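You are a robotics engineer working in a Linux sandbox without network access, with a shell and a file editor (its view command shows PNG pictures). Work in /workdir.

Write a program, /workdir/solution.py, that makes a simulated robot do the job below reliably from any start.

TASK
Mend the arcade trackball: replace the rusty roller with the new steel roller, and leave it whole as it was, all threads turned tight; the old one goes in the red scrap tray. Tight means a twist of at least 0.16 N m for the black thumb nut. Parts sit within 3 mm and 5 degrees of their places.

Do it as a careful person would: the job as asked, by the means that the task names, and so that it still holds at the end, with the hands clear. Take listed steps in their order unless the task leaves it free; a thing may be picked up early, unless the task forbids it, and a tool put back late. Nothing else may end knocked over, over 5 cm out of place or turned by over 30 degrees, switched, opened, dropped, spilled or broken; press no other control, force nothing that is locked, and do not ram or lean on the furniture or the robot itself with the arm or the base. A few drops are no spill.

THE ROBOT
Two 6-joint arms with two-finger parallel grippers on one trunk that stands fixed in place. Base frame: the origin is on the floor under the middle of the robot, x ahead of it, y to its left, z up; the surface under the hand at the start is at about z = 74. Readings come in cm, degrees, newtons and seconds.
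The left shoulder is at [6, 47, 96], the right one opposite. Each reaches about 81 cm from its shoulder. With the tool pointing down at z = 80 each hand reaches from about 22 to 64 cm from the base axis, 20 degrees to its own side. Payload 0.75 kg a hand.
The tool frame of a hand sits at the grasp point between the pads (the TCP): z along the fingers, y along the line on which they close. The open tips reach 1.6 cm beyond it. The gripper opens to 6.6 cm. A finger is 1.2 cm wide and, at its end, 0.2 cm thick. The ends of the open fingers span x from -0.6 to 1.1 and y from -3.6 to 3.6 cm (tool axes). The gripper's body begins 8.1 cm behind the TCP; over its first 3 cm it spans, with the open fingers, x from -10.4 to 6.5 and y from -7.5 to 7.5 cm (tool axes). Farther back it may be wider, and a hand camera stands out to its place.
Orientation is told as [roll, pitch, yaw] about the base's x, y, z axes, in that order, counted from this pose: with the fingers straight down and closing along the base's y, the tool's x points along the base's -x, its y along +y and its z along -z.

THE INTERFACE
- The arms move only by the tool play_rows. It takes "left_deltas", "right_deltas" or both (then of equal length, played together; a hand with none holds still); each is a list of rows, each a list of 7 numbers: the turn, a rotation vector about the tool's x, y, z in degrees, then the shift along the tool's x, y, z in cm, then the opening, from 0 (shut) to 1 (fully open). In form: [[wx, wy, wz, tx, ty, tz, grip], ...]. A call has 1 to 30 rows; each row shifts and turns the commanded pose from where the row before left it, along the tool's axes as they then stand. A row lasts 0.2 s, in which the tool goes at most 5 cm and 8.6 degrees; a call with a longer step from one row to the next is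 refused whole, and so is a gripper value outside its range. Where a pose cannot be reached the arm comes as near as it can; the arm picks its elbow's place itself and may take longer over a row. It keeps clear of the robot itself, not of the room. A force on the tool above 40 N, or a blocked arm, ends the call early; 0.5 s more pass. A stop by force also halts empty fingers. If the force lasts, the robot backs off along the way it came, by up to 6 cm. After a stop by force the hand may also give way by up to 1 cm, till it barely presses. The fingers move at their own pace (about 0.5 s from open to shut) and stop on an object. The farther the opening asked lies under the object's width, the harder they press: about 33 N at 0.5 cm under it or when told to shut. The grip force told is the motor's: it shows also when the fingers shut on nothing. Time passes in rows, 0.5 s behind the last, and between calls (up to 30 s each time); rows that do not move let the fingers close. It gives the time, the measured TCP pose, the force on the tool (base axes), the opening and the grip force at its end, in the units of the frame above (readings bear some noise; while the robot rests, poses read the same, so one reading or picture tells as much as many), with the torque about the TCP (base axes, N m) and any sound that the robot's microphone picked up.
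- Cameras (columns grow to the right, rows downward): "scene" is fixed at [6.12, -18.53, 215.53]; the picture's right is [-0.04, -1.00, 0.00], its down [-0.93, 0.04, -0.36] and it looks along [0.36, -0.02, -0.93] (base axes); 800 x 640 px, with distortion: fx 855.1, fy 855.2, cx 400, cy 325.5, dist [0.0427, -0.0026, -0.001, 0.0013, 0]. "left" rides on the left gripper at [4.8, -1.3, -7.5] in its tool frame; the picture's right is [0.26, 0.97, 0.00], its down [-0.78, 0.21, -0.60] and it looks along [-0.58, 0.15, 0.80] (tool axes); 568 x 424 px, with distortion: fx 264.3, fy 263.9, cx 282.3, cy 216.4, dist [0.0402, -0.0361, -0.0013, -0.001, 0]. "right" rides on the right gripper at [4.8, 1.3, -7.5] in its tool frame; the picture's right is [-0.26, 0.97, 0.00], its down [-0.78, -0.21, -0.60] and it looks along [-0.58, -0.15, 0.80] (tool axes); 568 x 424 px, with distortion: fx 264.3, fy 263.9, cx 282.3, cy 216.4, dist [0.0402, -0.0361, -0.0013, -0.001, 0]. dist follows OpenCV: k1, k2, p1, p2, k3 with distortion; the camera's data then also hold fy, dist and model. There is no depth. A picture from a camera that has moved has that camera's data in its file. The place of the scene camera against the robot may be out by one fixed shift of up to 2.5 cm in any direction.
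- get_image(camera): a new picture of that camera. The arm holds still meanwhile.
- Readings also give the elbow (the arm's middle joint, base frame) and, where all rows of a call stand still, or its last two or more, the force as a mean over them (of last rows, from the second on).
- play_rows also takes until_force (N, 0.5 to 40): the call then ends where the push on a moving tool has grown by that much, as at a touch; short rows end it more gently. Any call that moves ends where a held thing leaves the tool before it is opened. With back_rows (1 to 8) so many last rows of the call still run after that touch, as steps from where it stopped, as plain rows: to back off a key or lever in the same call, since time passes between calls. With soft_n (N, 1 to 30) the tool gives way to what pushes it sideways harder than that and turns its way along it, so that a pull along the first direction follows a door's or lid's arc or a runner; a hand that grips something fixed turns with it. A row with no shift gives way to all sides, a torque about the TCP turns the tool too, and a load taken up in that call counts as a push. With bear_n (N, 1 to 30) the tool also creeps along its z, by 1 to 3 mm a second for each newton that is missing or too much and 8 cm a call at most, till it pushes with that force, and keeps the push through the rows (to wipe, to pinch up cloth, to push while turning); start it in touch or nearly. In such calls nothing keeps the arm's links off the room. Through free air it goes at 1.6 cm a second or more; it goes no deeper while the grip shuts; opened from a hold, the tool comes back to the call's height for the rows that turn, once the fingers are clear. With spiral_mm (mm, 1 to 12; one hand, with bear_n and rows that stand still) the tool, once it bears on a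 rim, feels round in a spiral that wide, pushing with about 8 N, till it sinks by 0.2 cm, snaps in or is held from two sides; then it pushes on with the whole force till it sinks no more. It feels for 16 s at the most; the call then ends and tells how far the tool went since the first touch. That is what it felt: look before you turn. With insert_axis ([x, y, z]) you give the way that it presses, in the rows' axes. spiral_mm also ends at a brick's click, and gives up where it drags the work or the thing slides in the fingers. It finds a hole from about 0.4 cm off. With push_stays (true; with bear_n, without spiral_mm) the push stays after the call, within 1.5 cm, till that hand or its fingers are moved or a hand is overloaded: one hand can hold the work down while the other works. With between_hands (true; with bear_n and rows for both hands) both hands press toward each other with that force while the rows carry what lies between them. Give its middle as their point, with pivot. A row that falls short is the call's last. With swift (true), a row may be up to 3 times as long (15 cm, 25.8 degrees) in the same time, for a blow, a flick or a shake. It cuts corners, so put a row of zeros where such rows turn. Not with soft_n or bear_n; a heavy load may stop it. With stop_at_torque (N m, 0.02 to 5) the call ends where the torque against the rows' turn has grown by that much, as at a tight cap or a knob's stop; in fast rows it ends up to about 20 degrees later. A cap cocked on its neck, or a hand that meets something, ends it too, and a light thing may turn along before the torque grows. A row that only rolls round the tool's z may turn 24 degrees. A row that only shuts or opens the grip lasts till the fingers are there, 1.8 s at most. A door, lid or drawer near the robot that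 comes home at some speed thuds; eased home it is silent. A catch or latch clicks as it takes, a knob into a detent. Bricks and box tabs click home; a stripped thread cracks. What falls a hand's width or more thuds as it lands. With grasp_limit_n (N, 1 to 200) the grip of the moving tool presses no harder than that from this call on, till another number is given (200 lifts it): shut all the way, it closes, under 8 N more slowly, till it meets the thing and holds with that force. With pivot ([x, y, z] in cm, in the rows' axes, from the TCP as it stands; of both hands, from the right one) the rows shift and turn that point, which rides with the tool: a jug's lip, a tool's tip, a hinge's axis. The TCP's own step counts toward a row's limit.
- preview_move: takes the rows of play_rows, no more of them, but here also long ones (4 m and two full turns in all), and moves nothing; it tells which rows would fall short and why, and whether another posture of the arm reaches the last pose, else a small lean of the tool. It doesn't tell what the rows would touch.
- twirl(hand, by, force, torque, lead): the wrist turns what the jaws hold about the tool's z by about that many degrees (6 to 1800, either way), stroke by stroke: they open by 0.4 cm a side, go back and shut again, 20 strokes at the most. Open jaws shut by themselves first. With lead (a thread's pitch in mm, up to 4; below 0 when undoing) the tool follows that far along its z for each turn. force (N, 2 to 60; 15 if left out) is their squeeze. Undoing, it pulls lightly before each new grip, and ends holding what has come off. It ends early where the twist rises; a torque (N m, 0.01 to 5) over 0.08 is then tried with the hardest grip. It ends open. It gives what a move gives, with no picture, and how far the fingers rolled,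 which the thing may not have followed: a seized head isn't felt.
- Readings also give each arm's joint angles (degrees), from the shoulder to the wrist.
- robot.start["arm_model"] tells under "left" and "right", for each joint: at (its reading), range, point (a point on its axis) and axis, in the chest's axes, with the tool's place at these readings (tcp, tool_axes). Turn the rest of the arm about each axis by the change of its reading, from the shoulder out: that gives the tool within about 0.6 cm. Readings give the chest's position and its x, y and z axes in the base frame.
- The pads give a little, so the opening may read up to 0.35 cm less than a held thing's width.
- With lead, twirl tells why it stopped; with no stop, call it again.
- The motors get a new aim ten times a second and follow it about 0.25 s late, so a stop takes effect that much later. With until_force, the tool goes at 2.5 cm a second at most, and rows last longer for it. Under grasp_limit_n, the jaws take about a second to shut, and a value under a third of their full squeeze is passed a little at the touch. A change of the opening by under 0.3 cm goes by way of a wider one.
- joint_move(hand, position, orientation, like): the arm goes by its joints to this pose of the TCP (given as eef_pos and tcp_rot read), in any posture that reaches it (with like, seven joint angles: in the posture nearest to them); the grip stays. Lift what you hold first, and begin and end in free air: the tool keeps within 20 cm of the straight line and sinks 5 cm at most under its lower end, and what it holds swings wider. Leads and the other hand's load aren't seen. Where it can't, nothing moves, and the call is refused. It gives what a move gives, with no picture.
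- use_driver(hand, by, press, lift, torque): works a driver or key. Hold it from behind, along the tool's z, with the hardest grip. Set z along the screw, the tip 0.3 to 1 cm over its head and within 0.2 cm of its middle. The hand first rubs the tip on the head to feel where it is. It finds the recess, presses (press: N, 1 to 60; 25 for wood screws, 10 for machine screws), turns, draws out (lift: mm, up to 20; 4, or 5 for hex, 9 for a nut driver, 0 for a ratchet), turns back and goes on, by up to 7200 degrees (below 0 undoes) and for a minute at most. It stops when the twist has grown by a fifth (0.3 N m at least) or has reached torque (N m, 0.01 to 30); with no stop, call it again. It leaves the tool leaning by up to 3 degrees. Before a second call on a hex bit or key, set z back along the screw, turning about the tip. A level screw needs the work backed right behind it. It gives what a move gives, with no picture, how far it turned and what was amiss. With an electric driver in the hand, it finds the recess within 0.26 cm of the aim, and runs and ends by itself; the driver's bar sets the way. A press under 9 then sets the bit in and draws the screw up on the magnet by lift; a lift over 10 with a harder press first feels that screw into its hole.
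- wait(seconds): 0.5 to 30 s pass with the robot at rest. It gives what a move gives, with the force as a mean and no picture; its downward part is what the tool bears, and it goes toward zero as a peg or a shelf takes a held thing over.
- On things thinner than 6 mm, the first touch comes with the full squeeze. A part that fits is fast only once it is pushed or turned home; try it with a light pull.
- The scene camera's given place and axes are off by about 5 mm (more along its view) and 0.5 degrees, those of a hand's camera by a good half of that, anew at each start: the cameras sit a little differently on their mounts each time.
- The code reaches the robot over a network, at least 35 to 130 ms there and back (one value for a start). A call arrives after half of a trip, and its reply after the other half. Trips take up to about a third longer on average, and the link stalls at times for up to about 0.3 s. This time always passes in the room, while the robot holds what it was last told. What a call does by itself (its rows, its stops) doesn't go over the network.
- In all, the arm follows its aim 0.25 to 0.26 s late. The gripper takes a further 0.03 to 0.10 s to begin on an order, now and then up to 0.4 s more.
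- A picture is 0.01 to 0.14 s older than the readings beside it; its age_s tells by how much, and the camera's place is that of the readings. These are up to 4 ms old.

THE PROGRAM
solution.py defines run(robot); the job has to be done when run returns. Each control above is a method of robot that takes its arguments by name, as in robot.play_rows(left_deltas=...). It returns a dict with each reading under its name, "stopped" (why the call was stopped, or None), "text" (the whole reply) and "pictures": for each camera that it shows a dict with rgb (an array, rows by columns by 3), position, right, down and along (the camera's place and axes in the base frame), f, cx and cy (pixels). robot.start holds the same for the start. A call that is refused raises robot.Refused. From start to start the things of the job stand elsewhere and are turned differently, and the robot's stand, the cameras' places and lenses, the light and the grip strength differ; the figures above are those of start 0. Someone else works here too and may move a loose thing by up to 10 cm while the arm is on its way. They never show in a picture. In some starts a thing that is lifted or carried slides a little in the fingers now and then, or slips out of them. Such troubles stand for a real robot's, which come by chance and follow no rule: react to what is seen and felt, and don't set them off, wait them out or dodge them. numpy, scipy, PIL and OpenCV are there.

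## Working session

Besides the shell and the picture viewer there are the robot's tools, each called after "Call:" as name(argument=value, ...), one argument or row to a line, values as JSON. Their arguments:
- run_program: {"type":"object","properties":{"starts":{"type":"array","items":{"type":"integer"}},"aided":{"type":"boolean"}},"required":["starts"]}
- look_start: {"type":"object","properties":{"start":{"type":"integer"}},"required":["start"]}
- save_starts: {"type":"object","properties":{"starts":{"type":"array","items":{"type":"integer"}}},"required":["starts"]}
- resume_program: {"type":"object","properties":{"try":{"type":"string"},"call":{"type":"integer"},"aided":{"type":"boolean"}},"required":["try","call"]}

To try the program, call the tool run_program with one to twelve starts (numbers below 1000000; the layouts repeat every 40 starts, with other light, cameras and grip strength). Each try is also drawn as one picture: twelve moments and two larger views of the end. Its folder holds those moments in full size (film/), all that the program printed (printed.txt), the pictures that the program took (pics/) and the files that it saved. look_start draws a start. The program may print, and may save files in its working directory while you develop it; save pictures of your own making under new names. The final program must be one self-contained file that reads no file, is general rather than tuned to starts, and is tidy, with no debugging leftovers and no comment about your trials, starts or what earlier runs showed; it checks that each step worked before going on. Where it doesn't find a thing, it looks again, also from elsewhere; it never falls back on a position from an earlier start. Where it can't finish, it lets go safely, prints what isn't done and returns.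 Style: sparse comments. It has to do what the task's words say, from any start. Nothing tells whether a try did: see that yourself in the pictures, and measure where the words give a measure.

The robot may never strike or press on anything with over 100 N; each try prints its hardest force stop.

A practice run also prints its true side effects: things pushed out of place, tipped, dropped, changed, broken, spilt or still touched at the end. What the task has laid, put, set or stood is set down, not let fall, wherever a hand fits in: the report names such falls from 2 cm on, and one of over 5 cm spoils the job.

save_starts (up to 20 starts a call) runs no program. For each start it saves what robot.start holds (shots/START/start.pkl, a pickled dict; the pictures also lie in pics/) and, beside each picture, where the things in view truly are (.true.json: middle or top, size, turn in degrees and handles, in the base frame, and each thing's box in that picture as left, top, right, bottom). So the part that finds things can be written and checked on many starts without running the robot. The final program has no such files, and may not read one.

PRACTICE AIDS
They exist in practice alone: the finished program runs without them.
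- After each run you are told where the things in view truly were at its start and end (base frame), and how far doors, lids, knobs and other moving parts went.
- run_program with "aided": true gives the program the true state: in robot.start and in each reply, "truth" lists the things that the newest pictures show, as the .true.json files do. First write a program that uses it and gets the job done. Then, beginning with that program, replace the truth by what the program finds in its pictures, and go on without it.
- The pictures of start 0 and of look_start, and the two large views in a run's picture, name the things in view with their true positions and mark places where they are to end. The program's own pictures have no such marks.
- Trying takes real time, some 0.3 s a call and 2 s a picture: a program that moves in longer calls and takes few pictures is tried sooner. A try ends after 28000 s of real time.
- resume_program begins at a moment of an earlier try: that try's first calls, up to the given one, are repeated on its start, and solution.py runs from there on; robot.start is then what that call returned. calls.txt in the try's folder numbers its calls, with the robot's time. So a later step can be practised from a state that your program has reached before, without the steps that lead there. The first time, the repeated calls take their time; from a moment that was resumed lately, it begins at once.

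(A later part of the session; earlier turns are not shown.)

```bash
cd /workdir; cat dev/hooks.py; cat dev/m20.py; cat dev/dbg.py; cat dev/o.py
```

```text
def wrap_method(cls, name, after=None, before=None):
    f = getattr(cls, name)
    def g(self, *a, **k):
        old = TAG[0]
        if before: before(self, *a, **k)
        try: out = f(self, *a, **k)
        finally: TAG[0] = old
        if after: after(self, out, *a, **k)
        return out
    setattr(cls, name, g)
def err(thing, pose=None):
    T = true_pose(thing.name)
    if T is None: return ''
    P = thing.pose if pose is None else pose
    d = (P - T)[:3, 3]
    ang = '' if thing.name in ('ball', 'thumb nut', 'ball rest') else ' y%.0f' % wrap(heading(P[:3, 0]) - heading(T[:3, 0]))
    tilt = np.degrees(np.arcsin(P[2, 0])) if 'roller' in thing.name else np.degrees(np.arccos(min(P[2, 2], 1)))
    return f"err{d}{ang} t{tilt:.0f}/{TRUTH[NAMES[thing.name]]['tilt'] if thing.name in NAMES else ''}"
SHARES = []
_fit = fit_part
def fit_part(*a, **k):
    out = _fit(*a, **k); SHARES.append(round(out[1], 2)); return out
def shares():
    s = ' '.join('%.2f' % x for x in SHARES); SHARES.clear(); return s
def tag(t):
    TAG[0] = t; SHARES.clear()
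def P(*a): print(NCALL[0], *a)
def felt(arm): return f"w{arm.width} F{arm.reply[arm.side + '_contact_force']} tz{arm.reply[arm.side + '_wrist_torque'][2]}"
JOB = []
wrap_method(Bench, '__init__', lambda s, o, *a: JOB.append(s))
def notes(s, view):
    view.rec['notes'] = view.notes = {t.name: t.pose for t in JOB[0].things}; view.notes['load'] = s.load and s.load.name
wrap_method(Arm, 'look', notes)
wrap_method(Bench, 'scene', lambda s, v, *a: (v.rec.update(T=v.T), notes(s.right, v)))
wrap_method(Arm, 'fit_to_edges', lambda s, o, v, *a: len(v) > 3 and P('cal', s.side, '%.2f' % o))
wrap_method(Bench, 'inspect', lambda s, o, t, g: P('  inspect', t.name, shares(), o and (t.pose[:3, 3], err(t))), lambda s, t, g: tag('inspect ' + t.name))
wrap_method(Bench, 'track', lambda s, o, t, v: P('    track', t.name, shares(), err(t)), lambda s, t, v: SHARES.clear())
wrap_method(Bench, 'check_hold', lambda s, o, a, v: P('    hold', a.load.name, shares()[:4], gap(a.hold, HOLD[0]), err(a.load)), lambda s, a, v: (SHARES.clear(), HOLD.__setitem__(0, a.hold)))
HOLD = [None]
wrap_method(Bench, 'choose', lambda s, o, t, *c: (t is not s.nut or len(c) > 1) and P('  choose', t.name, o[0].side, ['%.0f' % x.ravel()[sum(c).argmin()] for x in c], ['%.0f' % x.min() for x in c]))
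wrap_method(Bench, 'reach_for', None, lambda s, a, t, *r: tag('reach ' + t.name))
wrap_method(Bench, 'pick', lambda s, o, a, t, h: P('  picked', t.name, felt(a), 'lean %.0f roll %.0f' % (norm(a.attitude(a.pose)[0]), a.attitude(a.pose)[1])))
wrap_method(Bench, 'hover', None, lambda s, a, *r: tag('hover ' + a.load.name))
wrap_method(Bench, 'release', None, lambda s, a, *r: a.load and P('  release', a.load.name, felt(a), a.load.pose[:3, 3]))
wrap_method(Bench, 'slide', lambda s, o, t, g: P('  slid', t.name, 'housing now', gap(true_pose('housing'), HOME)[2:5] if true_pose('housing') is not None else '', nut_truth()))
STROKES = []
def sw(s, o, *a, **k):
    if k.get('touching', True): STROKES.append('%d' % round(100 * s.arm.torque) + ('(%.2f %.2f %.2f F%.0f)' % (*((s.arm.pose @ s.arm.hold) - s.nut.pose)[:3, 3], s.arm.reply[s.arm.side + '_contact_force'][2]) if len(a) > 1 else ''))
wrap_method(Swivel, 'to', sw)
def nut_truth():
    N, C = true_pose('thumb nut'), true_pose('cover')
    return '' if N is None else f"nut{apply(inv(C @ Cover.nut_seat), N[:3, 3])} y{TRUTH['black thumb nut']['yaw']:.0f} t{TRUTH['black thumb nut']['tilt']} cover{gap(C, HOME)[2:5]}"
def strokes(s, a, *r):
    if STROKES: P('  twist', *STROKES, 'turns %.2f' % s.turns, 'Fz', a.reply[a.side + '_contact_force'][2], nut_truth()); STROKES.clear()
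wrap_method(Job, 'release', None, strokes)
FITS = []
wrap_method(Bench, 'fit', lambda s, o, t, v, *a: FITS.append((apply(inv(o[0]) @ v[0].hand, PINCH)[2], o[1], v[0].hand[2, 3], s.working.reply[s.working.side + '_contact_force'][2])))
wrap_method(Job, 'comes_free', lambda s, o, a: P('  pull', o, 'gap %.2f->%.2f share %.2f %.2f z %.2f->%.2f F %.0f->%.0f' % tuple(np.transpose(FITS[-2:]).ravel()), nut_truth()), strokes)
def verdict():
    H = true_pose('housing')
    if H is None: return
    J = JOB[0]
    print('END housing', gap(H, HOME)[2:5], *[f"{n} {gap(true_pose(n), H @ s)[2 if n in ('cover', 'new roller') else 3:]}" for n, s in (('new roller', Housing.roller_seats[0]), ('ball', Housing.ball_seat), ('cover', Housing.cover_seat), ('thumb nut', Housing.cover_seat @ Cover.nut_seat))])

import time, traceback, zlib
_run = run
_steps = Job.steps
T0 = time.time()
def snapshot(job, k):
    d = dict(poses={t.name: t.pose for t in job.things + [job.board]}, bare=np.packbits(job.chart.bare), job={n: getattr(job, n) for n in ('turns', 'empty_seat', 'scene_camera')},
             arms={a.side: {n: v for n, v in vars(a).items() if n not in ('robot', 'reply', 'load')} for a in job.arms},
             assembly=[t.name for t in job.assembly], working=job.working and job.working.side, truth=dict(TRUTH), n=NCALL[0], k=k)
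    open(f'state_{k}_{NCALL[0]}.bin', 'wb').write(zlib.compress(pickle.dumps(d)))
def steps(job):
    def timed(k, f):
        f(); P('t %.0f sim %.0f' % (time.time() - T0, job.right.reply['time'])); snapshot(job, k + 1)
    return [(n, lambda k=k, f=f: timed(k, f)) for k, (n, f) in enumerate(_steps(job))][STEPS]
STEPS = slice(None)
Job.steps = steps
def run(robot):
    robot = Spy(robot)
    try: _run(robot)
    except Exception: print(traceback.format_exc()[-900:])
    dump(JOB[0].arms)
    print(' ' * 1500); print(*[n for n in NOTES if 'was dropped' not in n], sep='\n'); verdict()
    print('calls', NCALL[0], 'pics', len(LOG), 'real %.0f cpu %.0f' % (time.time() - T0, time.process_time()), 'sim', JOB[0].right.reply['time'])
NOTES = []
import builtins
def print(*a, **k):
    if a and str(a[0]).startswith(('Trying', 'Looking', 'Stopped', 'The hands', 'Traceback', '  !')): NOTES.append(f'[{NCALL[0]}] ' + ' '.join(map(str, a))[:200])
    builtins.print(*a, **k)


# ---- dev only
import pickle
np.set_printoptions(precision=2, suppress=True, linewidth=200)
LOG = []
TAG = ['']
TRUTH = {}
def note_truth(r):
    for t in r.get('truth') or []:
        if 'centre' in t: TRUTH[t['name']] = t
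class Spy:
    def __init__(self, robot):
        self.r = robot; self.start = robot.start; self.Refused = robot.Refused; self.n = 0; note_truth(robot.start)
    def __getattr__(self, name):
        def call(**k):
            out = getattr(self.r, name)(**k); self.n += 1; note_truth(out); NCALL[0] = self.n
            odd = [l for l in out['text'].split('\n') if not l.startswith(('time', 'left_', 'right_', 'chest', 'taken', 'head')) and 'joints allow' not in l and 'stops so far' not in l]
            if odd: print('  !', self.n, odd)
            return out
        return call
NCALL = [0]
_vinit = View.__init__
def _init(self, picture):
    _vinit(self, picture)
    self.rec = dict(tag=TAG[0], n=NCALL[0], lens={k: x for k, x in picture.items() if k != 'rgb'}, png=cv2.imencode('.png', self.rgb)[1], T=self.T, q=None, width=None, blind=cv2.imencode('.png', self.blind)[1], truth=dict(TRUTH))
    LOG.append(self.rec)
View.__init__ = _init
def dump(arms=(), extra=None):
    pickle.dump(dict(views=LOG, extra=extra, arms={a.side: dict(base=a.base, errors=a.errors, mount=a.mount) for a in arms}, start={k: v for k, v in arms[0].robot.start.items() if k != 'pictures'}), open('log.pkl', 'wb'))

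def tr(*names):
    return ' | '.join(f"{' '.join(n.split()[::len(n.split())-1 or 1])} {t['centre']} y{t['yaw']} t{t['tilt']}" for n, t in TRUTH.items() if any(k in n for k in names))

NAMES = {'scrap tray': 'red scrap tray', 'housing': 'arcade trackball housing', 'cover': 'cream trackball cover', 'ball': 'large yellow ball', 'thumb nut': 'black thumb nut', 'rusty roller': 'rusty roller', 'new roller': 'new steel roller'}
def true_pose(name, truth=None):
    truth = TRUTH if truth is None else truth
    if name == 'ball rest': return flat((9, -18.4, 0))
    if NAMES.get(name) not in truth or 'blue work board' not in truth: return None
    b = truth['blue work board']['centre']; O = np.array([b[0] - 7.5, b[1], 74.8])
    t = truth[NAMES[name]]; c = t['centre'] - O
    if 'roller' in name:
        tilt = 0 if c[2] > 1.4 else 5.2
        return flat(c, t['yaw']) @ frame(R=turn(Y * -tilt)) @ frame(X * -.3)
    if name == 'scrap tray': return flat(c * [1, 1, 0], t['yaw'] + 90)
    if name == 'housing': return flat(c * [1, 1, 0], t['yaw'] + 90) @ frame(X * -.85)
    if name == 'cover': return flat(c, t['yaw'] + 90) @ frame((-.85, 0, .61))
    return flat(c)
_place = Arm.place_camera
def _pc(self, view):
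    view.side, view.hand = self.side, self.pose_of(view.q)
    _place(self, view)
    view.rec.update(T=view.T, q=view.q, width=view.width, side=view.side, hand=view.hand, blind=cv2.imencode('.png', view.blind)[1])
    return view
Arm.place_camera = _pc
import glob, pickle, sys, time
for _f in sorted(glob.glob('/workdir/src/[a-z]_*.py')): exec(compile(open(_f).read(), _f, 'exec'))
np.set_printoptions(precision=2, suppress=True, linewidth=200)
def load(run, which=None):
    L = pickle.load(open(sorted(glob.glob(f'/workdir/runs/{run}*/log.pkl'), key=len)[0], 'rb'))
    views = []
    for i, d in enumerate(L['views']):
        if which is not None and not (which(i, d) if callable(which) else i in which): continue
        v = View(dict(d['lens'], rgb=cv2.imdecode(d['png'], 1)))
        v.T, v.q, v.width, v.truth, v.n, v.tag, v.i, v.notes = d['T'], d['q'], d['width'], d['truth'], d['n'], d['tag'], i, d.get('notes')
        v.run = run; v.blind = cv2.imdecode(d['blind'], 0); v.hand = d.get('hand'); v.side = d.get('side')
        views.append(v)
    load.L = L
    return views
def ortho(v, origin, u, w, ur, wr, s=60, T=np.eye(4), grid=True):
    """picture of the plane origin + a*u + b*w; a to the right, b up"""
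    a, b = np.meshgrid(np.arange(ur[0], ur[1], 1 / s), np.arange(wr[1], wr[0], -1 / s))
    px = v.project(apply(T, np.array(origin, float) + a[..., None] * u + b[..., None] * w)).astype(np.float32)
    im = cv2.remap(v.rgb, px, None, cv2.INTER_CUBIC)
    im = (255 * (im / 255) ** .6).astype(np.uint8)[..., ::-1].copy()
    if grid:
        for k in range(int(np.ceil(ur[0])), int(ur[1]) + 1):
            for m in range(int(np.ceil(wr[0])), int(wr[1]) + 1):
                cv2.drawMarker(im, (int((k - ur[0]) * s), int((wr[1] - m) * s)), (0, 255, 0), 0, 5)
            cv2.putText(im, str(k), (int((k - ur[0]) * s) - 5, 12), 0, .4, (255, 0, 255))
        for m in range(int(np.ceil(wr[0])), int(wr[1]) + 1): cv2.putText(im, str(m), (2, int((wr[1] - m) * s) + 4), 0, .4, (255, 0, 255))
    return im
def tile(ims, cols, name='m'):
    h, w = max(i.shape[0] for i in ims), max(i.shape[1] for i in ims)
    out = np.zeros(((len(ims) + cols - 1) // cols * h, cols * w, 3), np.uint8)
    for k, i in enumerate(ims): out[k // cols * h:k // cols * h + i.shape[0], k % cols * w:k % cols * w + i.shape[1]] = i
    cv2.imwrite(f'/workdir/pics/{name}.png', out)
def big(v, s=1.5, gamma=.7):
    im = cv2.resize((255 * (v.rgb / 255) ** gamma).astype(np.uint8)[..., ::-1], None, fx=s, fy=s, interpolation=cv2.INTER_CUBIC)
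    cv2.putText(im, f'{getattr(v, "i", "")} n{getattr(v, "n", "")} {getattr(v, "tag", "")}', (3, 14), 0, .5, (255, 0, 255))
    return im
def dots(im, px, s, col=(0, 255, 0), r=1):
    for p in np.clip(np.reshape(px, (-1, 2)), -999, 9999): cv2.circle(im, tuple((((p + .5) * s - .5) * 8).astype(int).tolist()), int(r * 8), col, -1, cv2.LINE_AA, 3)
    return im
def tri(*obs):
    A, b = np.zeros((3, 3)), np.zeros(3)
    for v, px in obs:
        o = v.T[:3, 3]; d = unit(v.at_height(px, -50) - o); M = np.eye(3) - np.outer(d, d); A += M; b += M @ o
    return np.linalg.solve(A, b)
exec('NAMES =' + open('/workdir/dev/dbg.py').read().split('NAMES =')[1].split('_place =')[0])
def crop(v, p, half=70, s=2.5, px=(), gamma=.8):
    im = big(v, s, gamma)
    for q, col in px: dots(im, q, s, col)
    c = np.clip(v.project(p), half, np.array(v.rgb.shape[1::-1]) - half)
    x, y = ((c - half) * s).astype(int); im = im[y:y + int(2 * half * s), x:x + int(2 * half * s)].copy()
    cv2.putText(im, f'{getattr(v, "run", "")} {v.i}', (3, 14), 0, .5, (255, 0, 255))
    return im

THINGS = {t.name: t for t in (Tray(), Ring(), Housing(), Cover(), Ball(), Nut(), Roller('rusty roller', 'rust'), Roller('new roller', 'steel'), Roller('sound roller', 'steel'))}
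def bodies_of(v): return [(THINGS[n].shapes, T) for n, T in v.notes.items() if n != 'load' and T is not None]
def overlay(v, name, T=None, s=1.5, reach=3, im=None):
    th = THINGS[name]; T = v.notes[name] if T is None else T
    im = big(v, s) if im is None else im
    dots(im, v.project(apply(T, v.outline(th.shapes, T, bodies_of(v))[0])), s, (0, 0, 255), 1.3)
    return dots(im, v.edges(th.shapes, T, reach, bodies_of(v))[1], s, (0, 255, 0), 1.1)
import json
def shot(n, cam='scene'):
    s = pickle.load(open(f'/workdir/shots/{n}/start.pkl', 'rb'))
    v = View(s['pictures'][cam]); v.i = n; v.run = cam
    v.truth = {t['name']: t for f in glob.glob(f'/workdir/shots/{n}/pics/*true.json') for t in json.load(open(f))['things'] if 'centre' in t}
    b = v.truth['blue work board']['centre']; v.origin = np.array([b[0] - 7.5, b[1], 74.8])
    return v
```

```bash
cd /workdir && sed -n 388,892p solution.py
```

```text
class View:
    """A picture with its lens; T is the camera's pose."""

    def __init__(self, picture):
        self.lens = picture
        self.rgb = np.asarray(picture['rgb'])
        axes = np.c_[picture['right'], picture['down'], picture['along']]
        self.T = frame(picture['position'], turn(turn_of(axes)))
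        self.blind = np.zeros(self.rgb.shape[:2], np.uint8)
        self.smooth = cv2.GaussianBlur(self.rgb.astype(np.float32), (0, 0), 0.7)
        log = np.log(self.smooth + 8)
        a, b, v = log[..., 0] - log[..., 1], log[..., 1] - log[..., 2], log.mean(2)
        board = (a < -0.2) & (a + b < -0.3) & (b < -0.05) & (self.rgb.max(2) > 50)
        usual = [np.median(c[board]) for c in (a, b, v)] if board.sum() > 500 else (-0.38, -0.22, 4.8)
        self.tones = a - usual[0] + BOARD_TINT[0], b - usual[1] + BOARD_TINT[1], v - usual[2]

    def colour(self, name):
        return 1 - self.colour(name[4:]) if name.startswith('not ') else COLOURS[name](*self.tones).astype(np.float32)

    def project(self, points, camera=None):
        camera = self.T if camera is None else camera
        local = (np.asarray(points, float) - camera[:3, 3]) @ camera[:3, :3]
        depth = np.maximum(local[..., 2], 0.05)
        x, y = local[..., 0] / depth, local[..., 1] / depth
        k1, k2, p1, p2 = self.lens.get('dist', np.zeros(5))[:4]
        u, v = np.clip(x, -1.5, 1.5), np.clip(y, -1.5, 1.5)
        r2 = np.minimum(x * x + y * y, 2.2)
        radial = 1 + r2 * (k1 + k2 * r2)
        x = x * radial + 2 * p1 * u * v + p2 * (r2 + 2 * u * u)
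        y = y * radial + 2 * p2 * u * v + p1 * (r2 + 2 * v * v)
        f = self.lens['f']
        return np.stack([f * x + self.lens['cx'], self.lens.get('fy', f) * y + self.lens['cy']], -1)

    def pixels_per_cm(self, point):
        return self.lens['f'] / norm(point - self.T[:3, 3], axis=-1)

    def shows(self, pixels):
        return sample(1 - self.blind, pixels) > 0

    def blobs(self, colour, least=6):
        """Centre and area of each patch of a colour, largest first."""
        _, _, stats, centres = cv2.connectedComponentsWithStats((self.colour(colour) > 0.5).astype(np.uint8))
        order = 1 + np.argsort(-stats[1:, 4])
        return [(centres[i], stats[i, 4]) for i in order if stats[i, 4] >= least]

    def outline(self, shapes, T, others=(), spacing=4.0):
        """Visible silhouette points of a part (in its frame), their picture normals and colours."""
        eye = apply(inv(T), self.T[:3, 3])
        points, normals, colours = [], [], []
        for shape in shapes:
            if shape.colour is None:
                continue
            corners = shape.vertices(eye)
            pixels = self.project(apply(T, corners))
            hull = cv2.convexHull(pixels.astype(np.float32), returnPoints=False).ravel()
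            after = np.roll(hull, -1)
            sides = pixels[after] - pixels[hull]
            length = np.maximum(norm(sides, axis=1), 1e-6)
            run = np.r_[0, np.cumsum(np.minimum(length, 60 * spacing))]
            at = np.interp(np.arange(spacing / 2, run[-1], spacing), run, np.arange(len(run)))
            side = np.minimum(at.astype(int), len(hull) - 1)
            share = (at - side)[:, None]
            points.append(corners[hull[side]] * (1 - share) + corners[after[side]] * share)
            normals.append((sides[:, ::-1] * [1, -1] / length[:, None])[side])
            colours += [shape.colour] * len(side)
        points, normals = np.vstack(points), np.vstack(normals)
        keep = self.sees(apply(T, points), [(shapes, T), *[body for body in others if body[0] is not shapes]])
        return points[keep], normals[keep], np.array(colours)[keep]

    def sees(self, points, bodies):
        keep = self.shows(self.project(points))
        rays = points - self.T[:3, 3]
        lengths = norm(rays, axis=1)
        for shapes, T in bodies:
            eye, local = apply(inv(T), self.T[:3, 3]), apply(inv(T), points)
            for shape in shapes:
                sight = T[:3, :3] @ (shape.centre - eye)
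                near = keep & (sight @ sight - (rays @ sight / lengths) ** 2 < shape.half @ shape.half)
                if shape.solid and near.any():
                    keep[near] = ~shape.hides(eye, local[near])
        return keep

    def edges(self, shapes, T, reach, others=()):
        """Matches the outline to colour edges: points, pixels found, normals and how many were sought."""
        points, normals, colours = self.outline(shapes, T, others)
        steps = np.arange(-reach - 2.5, reach + 2.6, 0.5)
        pixels = self.project(apply(T, points))
        lines = pixels[:, None] + normals[:, None] * steps[:, None]
        inside = np.zeros(lines.shape[:2])
        for colour in set(colours):
            inside[colours == colour] = sample(self.colour(colour), lines[colours == colour])
        rgb = sample(self.smooth, lines)
        slope = norm(rgb[:, 3:-7] - rgb[:, 7:-3], axis=2)
        shiny = np.isin(colours, SHINY)[:, None] * (1 - sample(self.colour('ground'), lines[:, :-10]))
        gate = ramp(np.maximum(inside[:, :-10] - inside[:, 10:], 0.2 * shiny), 0.05, 0.35) * self.shows(lines[:, 5:-5])
        steps = steps[5:-5]
        peak = (slope[:, 1:-1] >= slope[:, :-2]) & (slope[:, 1:-1] > slope[:, 2:]) & (slope[:, 1:-1] > 8)
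        merit = peak * (np.sqrt(slope) * gate * np.exp(-0.5 * (steps / reach) ** 2))[:, 1:-1]
        rows, best = np.arange(len(points)), merit.argmax(1)
        before, top, behind = (slope[rows, best + k] for k in range(3))
        offset = steps[best + 1] + 0.25 * (before - behind) / np.minimum(before - 2 * top + behind, -1e-6)
        found = merit[rows, best] > 1
        return points[found], (pixels + normals * offset[:, None])[found], normals[found], len(points)


def sample(image, pixels):
    """Values of an image at an array of pixels; zero outside it."""
    count = pixels.size // 2
    grid = np.zeros((count // 256 + 1, 256, 2), np.float32)
    grid.reshape(-1, 2)[:count] = np.clip(pixels.reshape(-1, 2), -9, 9000)
    values = cv2.remap(image, grid, None, cv2.INTER_LINEAR).reshape(-1, *image.shape[2:])
    return values[:count].reshape(pixels.shape[:-1] + image.shape[2:])


def fit_part(views, shapes, guess, freedom, others=(), reaches=(12, 8, 5, 3, 2), pivot=None):
    """Refines a part's pose on its edges. Gives the pose and the share of its outline that fits."""
    def moved(x):
        return pivot @ twist(x) @ local

    def residuals(x):
        T = moved(x)
        return np.concatenate([((view.project(apply(T, points)) - pixels) * normals).sum(1)
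                               for view, (points, pixels, normals, _) in zip(views, matches)])

    pivot = frame(guess[:3, 3]) if pivot is None else pivot
    x, local = np.zeros(6), inv(pivot) @ guess
    for reach in reaches:
        matches = [view.edges(shapes, moved(x), reach, others) for view in views]
        x = robust_fit(residuals, x, np.array(freedom, float), reach / 2)
    sought = sum(match[3] for match in matches)
    return moved(x), (np.abs(residuals(x)) < 1.2).sum() / max(sought, 20)


def colour_at(views, colour, points, others=()):
    """How much of a colour points have, as the mean over the views that see them."""
    total, count = np.full(len(points), 0.003), np.full(len(points), 0.01)
    for view in views:
        seen = view.sees(points, others)
        total[seen] += np.clip(sample(view.colour(colour), view.project(points[seen])), 0, 1)
        count += seen
    return total / count


def search(views, signs, centre, reach, level, yaws, others=(), step=0.3):
    """Scores flat poses near a centre by the colours at a thing's signs. Gives the best few, best first."""
    margin = int(max(norm(np.array(points)[:, :2], axis=1).max() for _, points in signs) / step) + 1
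    size = 2 * int(reach / step) + 1
    ticks = (np.arange(size + 2 * margin) - size // 2 - margin) * step
    grid = np.stack(np.broadcast_arrays(centre[0] + ticks[:, None], centre[1] + ticks, 0), -1)
    grid[..., 2] = level(grid)
    layers = {(colour, z): colour_at(views, colour, grid.reshape(-1, 3) + Z * z, others).reshape(grid.shape[:2])
              for colour, z in {(colour, points[0][2]) for colour, points in signs}}
    scores = np.ones((len(yaws), size, size))
    for (score, yaw), (colour, points) in itertools.product(zip(scores, yaws), signs):
        cells = np.rint(apply(flat((0, 0, 0), yaw), points)[:, :2] / step).astype(int) + margin
        score *= sum(layers[colour, points[0][2]][i:i + size, j:j + size] for i, j in cells) / len(cells)
    found, apart = [], int(2.5 / step)
    for _ in range(3):
        k, i, j = np.unravel_index(scores.argmax(), scores.shape)
        alike = np.abs(wrap(np.array(yaws) - yaws[k])) < 90
        around = alike, slice(max(i - apart, 0), i + apart), slice(max(j - apart, 0), j + apart)
        peak = np.argwhere(scores[around] >= 0.9 * scores[k, i, j])
        yaw = yaws[k] + wrap(np.array(yaws)[alike][peak[:, 0]] - yaws[k]).mean()
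        point = grid[peak[:, 1] + around[1].start + margin, peak[:, 2] + around[2].start + margin].mean(0)
        found.append((scores[k, i, j], flat(point, yaw)))
        scores[around] = 0
    return found


class Chart:
    """A map of the ground on which pictures have shown that no unknown thing stands."""
    cell, extent = 0.15, 45

    def __init__(self, ground):
        ticks = np.arange(-self.extent, self.extent, self.cell)
        self.points = np.stack(np.broadcast_arrays(ticks, ticks[:, None], 0), -1)
        self.points[..., 2] = ground(self.points) + 1
        self.bare = np.zeros(self.points.shape[:2], bool)
        self.mark(False)

    def mark(self, bare):
        self.bare[~self.bare] = bare
        inner, outer = (cv2.distanceTransform(mask.astype(np.uint8), cv2.DIST_L2, 5)
                        for mask in (self.bare, ~self.bare))
        self.distance = (inner - outer) * self.cell

    def add_view(self, view):
        points = self.points[~self.bare]
        ground = cv2.erode((view.colour('ground') > 0.5) * (1 - view.blind), np.ones((3, 3), np.uint8))
        self.mark((sample(ground, view.project(points)) > 0) & (view.pixels_per_cm(points) > 7))

    def add_thing(self, thing):
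        points = apply(inv(thing.pose), self.points[~self.bare])
        self.mark(np.any([shape.distance(points) < 0.25 for shape in thing.shapes], axis=0))

    def room(self, points):
        return sample(self.distance, (points[..., :2] + self.extent) / self.cell)


# ---------------------------------------------------------------- arms

JOINTS = [0, 1, 3, 4, 5, 6]
TOUCH = 7
# The hand must stay ahead of, or above, this edge of the room that the robot's stand needs.
STAND_FRONT, STAND_TOP = 25, 91
SLACK = np.array([0.08, 1.2, 0.22, 0, 0, 0])
# Spread of the unknowns between readings and truth: joint zeros, the arm's foot, the tool.
ERROR_SPREAD = np.array([1, 1, 1, 3, 3, 3, 0.3, 0.3, 2, 3, 3, 3, 0.25, 0.25, 0.25, 0.07, 0.07, 0.12])


class Arm:
    """One arm, calibrated by its own camera and driven with its joints' friction made up for."""

    def __init__(self, robot, side):
        self.robot, self.side = robot, side
        model, start = robot.start['arm_model'][side], robot.start
        chest = frame(start['chest position'], turn(turn_of(np.array(start['chest axes']).T)))
        self.axes = np.array([unit(chest[:3, :3] @ model['axis'][j]) for j in JOINTS])
        self.points = apply(chest, np.array(model['point'])[JOINTS])
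        self.zero, self.limits = np.array(model['at'])[JOINTS], np.array(model['range'])[JOINTS]
        self.tool = chest @ frame(model['tcp'], turn(turn_of(np.array(model['tool_axes']).T)))
        shoulder, elbow, wrist = self.points[[1, 2, 4]]
        self.span = norm(elbow - shoulder) + norm(wrist - elbow)
        self.hand_length = norm(self.tool[:3, 3] - wrist)
        self.base, self.errors, self.mount = HOME, np.zeros(len(ERROR_SPREAD)), CAMERA_MOUNT[side]
        self.opening, self.load, self.hold = FULL_OPENING, None, None
        self.take(start)
        self.aim, self.goal, self.play = self.q, self.q, np.zeros(6)

    def chain(self, q):
        """Tool pose and Jacobian in the base frame."""
        T, axes, points = HOME, [], []
        for axis, point, angle in zip(self.axes, self.points, q - self.zero):
            axes.append(T[:3, :3] @ axis)
            points.append(apply(T, point))
            R = turn(axis * angle)
            T = T @ frame(point - R @ point, R)
        T = T @ self.tool
        return T, np.r_[np.transpose(axes), np.radians(np.cross(axes, T[:3, 3] - points)).T]

    def solve(self, goal, q, damping=1e-5):
        for _ in range(12):
            T, J = self.chain(q)
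            step = np.linalg.solve(J.T @ J + damping * np.eye(6), J.T @ gap(goal, T))
            q = q + step * min(1, 15 / max(np.abs(step).max(), 1e-9))
            if np.abs(step).max() < 0.005:
                break
        return q

    def pose_of(self, q, errors=None):
        errors = self.errors if errors is None else errors
        return twist(errors[6:12]) @ self.base @ self.chain(q + errors[:6])[0] @ twist(errors[12:])

    def joints_for(self, pose, q):
        return self.solve(inv(self.foot) @ pose @ inv(twist(self.errors[12:])), q + self.errors[:6]) - self.errors[:6]

    @property
    def foot(self):
        return twist(self.errors[6:12]) @ self.base

    @property
    def pose(self):
        return self.pose_of(self.q)

    @property
    def shoulder(self):
        return apply(self.foot, self.points[1])

    def bearing(self, point):
        return heading(point - self.shoulder)

    def wrist(self, pose):
        return pose[..., :3, 3] - pose[..., :3, 2] * self.hand_length

    def spare_reach(self, pose):
        """How much farther the wrist could go; low down, the shoulder meets its stop before the arm is straight."""
        way = self.wrist(pose) - self.shoulder
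        return self.span - norm(way, axis=-1) - 0.18 * np.maximum(2 - way[..., 2], 0)

    def clears_stand(self, points, margin=0):
        points = apply(inv(self.foot), points)
        return (points[..., 0] > STAND_FRONT + margin) | (points[..., 2] > STAND_TOP)

    def attitude(self, pose):
        """The tool's lean (a rotation vector) and its roll away from the arm's plane."""
        lean = swing(-Z, pose[:3, 2])
        return lean, wrap(heading(-turn(-lean) @ pose[:3, 0]) - self.bearing(self.wrist(pose)))

    def strain(self, poses):
        """How awkward each of an array of tool poses is; infinite if it is out of reach."""
        spare = self.spare_reach(poses)
        lean = np.degrees(np.arccos(np.clip(-poses[..., 2, 2], -1, 1)))
        roll = np.abs(wrap(heading(-poses[..., :3, 0]) - self.bearing(self.wrist(poses))))
        strain = lean + lean ** 2 / 50 + roll / 40 + 25 * np.maximum(2.2 - spare, 0)
        within = (spare > 1) & (spare < self.span - 24) & (roll < 160) & self.clears_stand(poses[..., :3, 3])
        return np.where(within, strain, np.inf)

    def take(self, reply):
        side = self.side
        R = Rotation.from_euler('xyz', reply[side + '_tcp_rot'], degrees=True).as_matrix() @ FINGERS_DOWN
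        q = np.array(reply[side + '_joint angles'], float)[JOINTS]
        T, J = self.chain(q)
        trust = np.array([1, 1, 1, 50, 50, 50])
        miss = gap(frame(reply[side + '_eef_pos'], R), T)
        self.q = q + np.linalg.solve(J.T * trust @ J + 0.3 * np.eye(6), J.T @ (trust * miss))
        self.width, self.reply = reply[side + '_width'], reply
        self.support, self.torque = reply[side + '_contact_force'][2], reply[side + '_wrist_torque'][2]

    def slack(self, q):
        """Half the range over which each joint's aim can move while friction holds the joint."""
        slack = SLACK.copy()
        slack[1] *= np.interp(norm((self.wrist(self.chain(q)[0]) - self.points[1])[:2]), (20, 60), (0.6, 1))
        return slack

    def drive(self, path, rest=1, touching=False, **options):
        """Takes the joints through a list of angles."""
        aimed, rows = self.chain(self.aim)[0], []
        grip = float(np.clip(self.opening / FULL_OPENING, 0, 1))
        if not np.all(np.abs(np.diff([self.goal, *path], axis=0)) < 30):
            raise Stuck(f'the {self.side} arm has no smooth way to its goal')
        for goal in path:
            slack = self.slack(goal)
            play = np.clip(self.play + 12 * (goal - self.goal), -slack, slack)
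            self.aim, self.goal, self.play = self.aim + goal - self.goal + play - self.play, goal, play
            step = inv(aimed) @ self.chain(self.aim)[0]
            aimed, spin, shift = aimed @ step, turn_of(step[:3, :3]), step[:3, 3]
            parts = int(max(norm(spin) / 8.5, norm(shift) / 4.9)) + 1
            rows += [[*(spin / parts).tolist(), *(turn(-spin * k / parts) @ shift / parts).tolist(), grip]
                     for k in range(parts)]
        rows += [[0.0] * 6 + [grip]] * rest
        for first in range(0, len(rows), 30):
            self.take(self.robot.play_rows(**{self.side + '_deltas': rows[first:first + 30]}, **options))
            if self.reply['stopped'] or 'out of reach' in self.reply['text']:
                self.aim, self.goal, self.play = self.q, self.q, np.zeros(6)
                self.check_load()
                raise Mishap(f"the {self.side} arm stopped short: {self.reply['stopped'] or 'out of reach'}")
            self.check_load()
        if not touching:
            slack = self.slack(self.goal)
            self.play = np.clip(self.play + 3 * (self.q - self.goal) * (np.abs(self.play) < slack), -slack, slack)
            self.goal = self.q

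    def check_load(self):
        thing = self.load
        if thing:
            thing.pose = self.pose @ self.hold
            if self.width < thing.width - 0.6 or 'left the tool' in str(self.reply['stopped']):
                self.load = None
                raise Mishap(f'the {thing.name} slipped out of the fingers')

    def fine_joints_for(self, pose, q):
        """Like joints_for, but the sticky shoulder stays and the hand tips a little about its jaws instead."""
        def miss(q):
            off = inv(pose) @ self.pose_of(q)
            return np.r_[turn_of(off[:3, :3]) * [0.04, 0.015, 0.04], apply(off, PINCH) - PINCH]

        free = np.delete(np.eye(6), 1, axis=0)
        for _ in range(3):
            now = miss(q)
            J = np.transpose([miss(q + e) - now for e in free * 0.01]) / 0.01
            q = q - np.linalg.lstsq(J, now, rcond=None)[0] @ free
        return q

    def follow(self, poses, fine=False, **options):
        path = [self.goal]
        for pose in poses:
            path.append((self.fine_joints_for if fine else self.joints_for)(pose, path[-1]))
        return self.drive(path[1:], **options)

    def drawn_in(self, pose, spare):
        inward = unit((self.shoulder - self.wrist(pose)) * [1, 1, 0])
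        return frame(inward * max(0.0, 1.1 * (spare - self.spare_reach(pose)))) @ pose

    def line(self, start, goal, pace=2.5):
        """Poses on the way to a goal, turning the wrist the way round that its joint allows."""
        (lean0, roll0), (lean1, roll1) = self.attitude(start), self.attitude(goal)
        yaw0 = self.bearing(self.wrist(start)) + roll0
        yaw1 = yaw0 + roll1 - roll0 + wrap(self.bearing(self.wrist(goal)) - self.bearing(self.wrist(start)))
        way = goal[:3, 3] - start[:3, 3]
        count = int(max(norm(way) / pace, np.hypot(yaw1 - yaw0, norm(lean1 - lean0)) / 7)) + 1
        poses = []
        for share in np.arange(1, count + 1) / count:
            R = turn(lean0 + (lean1 - lean0) * share) @ hand_axes(yaw0 + (yaw1 - yaw0) * share)
            poses.append(self.drawn_in(frame(start[:3, 3] + way * share, R), 0.7))
        return poses

    def move(self, *goals, pace=2.5, **options):
        poses = [self.pose_of(self.goal)]
        for goal in goals:
            poses += self.line(poses[-1], goal, pace)
        return self.follow(poses[1:], **options)

    def settle(self, goal, within=0.06, tries=8, fine=False):
        """Creeps to a nearby goal, unless something bears the hand."""
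        for _ in range(tries):
            near = norm((apply(goal, PINCH) - apply(self.pose, PINCH)) * [1, 1, 0.5]) < within
            aligned = fine or norm(gap(goal, self.pose)[:3]) < 1.2 + 4 * within
            if near and aligned or self.support > TOUCH:
                break
            q = self.joints_for(goal, self.q)
            if fine or abs(q - self.q)[1] < 0.9:
                q = self.q + 0.7 * (self.fine_joints_for(goal, self.q) - self.q)
            # The controller ignores tiny steps unless a wiggle of the wrist goes with them.
            self.drive([q + [0, 0, 0, 0, 0, 1.5], q])

    def go(self, goal, within, pace, tries=8):
        self.move(goal, pace=pace)
        self.settle(goal, within, tries)

    def grip(self, opening, **options):
        self.opening = opening
        self.drive([], rest=3, touching=True, **options)
        return self.width

    def look(self):
        self.drive([], rest=2, touching=True)
        view = View(self.robot.get_image(camera=self.side)['pictures'][self.side])
        view.q, view.width = self.q, self.width
        return self.place_camera(view)

    def place_camera(self, view):
        view.T = self.pose_of(view.q) @ self.mount
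        view.blind[:] = 0
        for corners, side in itertools.product((FINGER, KNUCKLE), (-1, 1)):
            pixels = view.project((corners + Y * view.width / 2) * [1, side, 1], self.mount)
            cv2.fillConvexPoly(view.blind, cv2.convexHull(np.clip(pixels, -9999, 9999).astype(np.int32)), 1)
        view.blind = cv2.dilate(view.blind, np.ones((7, 7), np.uint8))
        return view

    def viewpoint(self, point, distance, yaw, pitch=0.0):
        """A pose from which the camera has a point just ahead of the fingertips, leaning if it must."""
        local = self.mount[:3, 3] + unit(np.array([2.2, 0, 1.6]) - self.mount[:3, 3]) * distance
        outward = np.cross(unit((point - self.shoulder) * [1, 1, 0]), Z)
        for lean in range(0, 42, 2):
            pose = hand_at(point, turn(outward * lean) @ hand_axes(yaw, pitch), local)
            if self.spare_reach(pose) > 1.5:
                break
        return self.drawn_in(pose, 1.5)

    def fit_mount(self, views):
        """Finds how the camera sits on the hand from the outline of the open fingers."""
        nominal, view = CAMERA_MOUNT[self.side], views[0]
        light = np.mean([np.log(np.minimum(v.smooth.max(2), 150) + 25) for v in views], axis=0)
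        points, ahead, sides = [], [], []
        for side in (-1, 1):
            for a, b, shares in ((ROOT_BACK, TIP_BACK, np.linspace(0.15, 0.95, 24)),
                                 (TIP_BACK, TIP_FRONT, np.linspace(0.25, 0.75, 6)),
                                 (TIP_OUTER, ROOT_OUTER, np.linspace(0.06, 0.6, 16))):
                for share in shares:
                    points.append((a + (b - a) * share + Y * view.width / 2) * [1, side, 1])
                    ahead.append(points[-1] + (b - a) * [0.01, 0.01 * side, 0.01])
                    sides.append([side, -side])
        x = np.zeros(6)
        for reach in (24, 16, 10, 6, 4, 3):
            pixels = view.project(points, nominal @ twist(x))
            along = view.project(ahead, nominal @ twist(x)) - pixels
            normals = along[:, ::-1] * sides / norm(along, axis=1)[:, None]
            steps = np.arange(-reach - 1, reach + 1.1, 0.25)
            profile = sample(light, pixels[:, None] + normals[:, None] * steps[:, None])
            found = pixels + normals * steps[4:-4][(profile[:, 8:] - profile[:, :-8]).argmax(1)][:, None]
            x = robust_fit(lambda x: 2 * ((view.project(points, nominal @ twist(x)) - found) * normals).sum(1),
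                           x, np.array([0.3, 0.3, 0.3, 0.25, 0.25, 0.4]), reach / 1.5)
        self.mount = nominal @ twist(x)

    def fit_to_marks(self, marks):
        """Fits the arm's errors to (view, point, pixel) sightings."""
        def residuals(errors):
            return np.concatenate([view.project(point, self.pose_of(view.q, errors) @ self.mount) - pixel
                                   for view, point, pixel in marks]) * 4

        for scale in (400, 60, 16):
            self.errors = robust_fit(residuals, self.errors, ERROR_SPREAD * max(1, scale / 16), scale)

    def fit_to_edges(self, views, things, board):
        """Fits the arm's errors and the board's place to the edges seen. Gives the share of them that fits."""
        def bodies(x):
            return [*[(thing.shapes, thing.pose) for thing in things],
                    (board.shapes, board.pose @ flat((*x[-2:], 0), x[-3]))]

        def residuals(x):
            cameras, poses = [self.pose_of(view.q, x[:-3]) @ self.mount for view in views], bodies(x)
            return np.hstack([((views[v].project(apply(poses[b][1], points), cameras[v]) - pixels) * normals).sum(1)
                              for v, b, (points, pixels, normals, _) in matches])

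        x = np.r_[self.errors, 0, 0, 0]
        for reach in (10, 7, 5, 3, 2):
            matches = [(v, b, self.place_camera(view).edges(shapes, T, reach, bodies(x)))
                       for v, view in enumerate(views) for b, (shapes, T) in enumerate(bodies(x))]
            x = robust_fit(residuals, x, np.r_[ERROR_SPREAD / 2, 0.5, 0.5, 0.5], reach / 2, steps=2)
            self.errors = x[:-3]
        share = (np.abs(residuals(x)) < 1.5).sum() / max(sum(match[2][3] for match in matches), 1)
        board.pose = bodies(x)[-1][1]
        for view in views:
            self.place_camera(view)
        return share


# ---------------------------------------------------------------- the bench

CLUTTER_HEIGHT = 2.2
PARKED_AHEAD = 20
TOO_AWKWARD = 130
GOOD_FIT = 0.42
```

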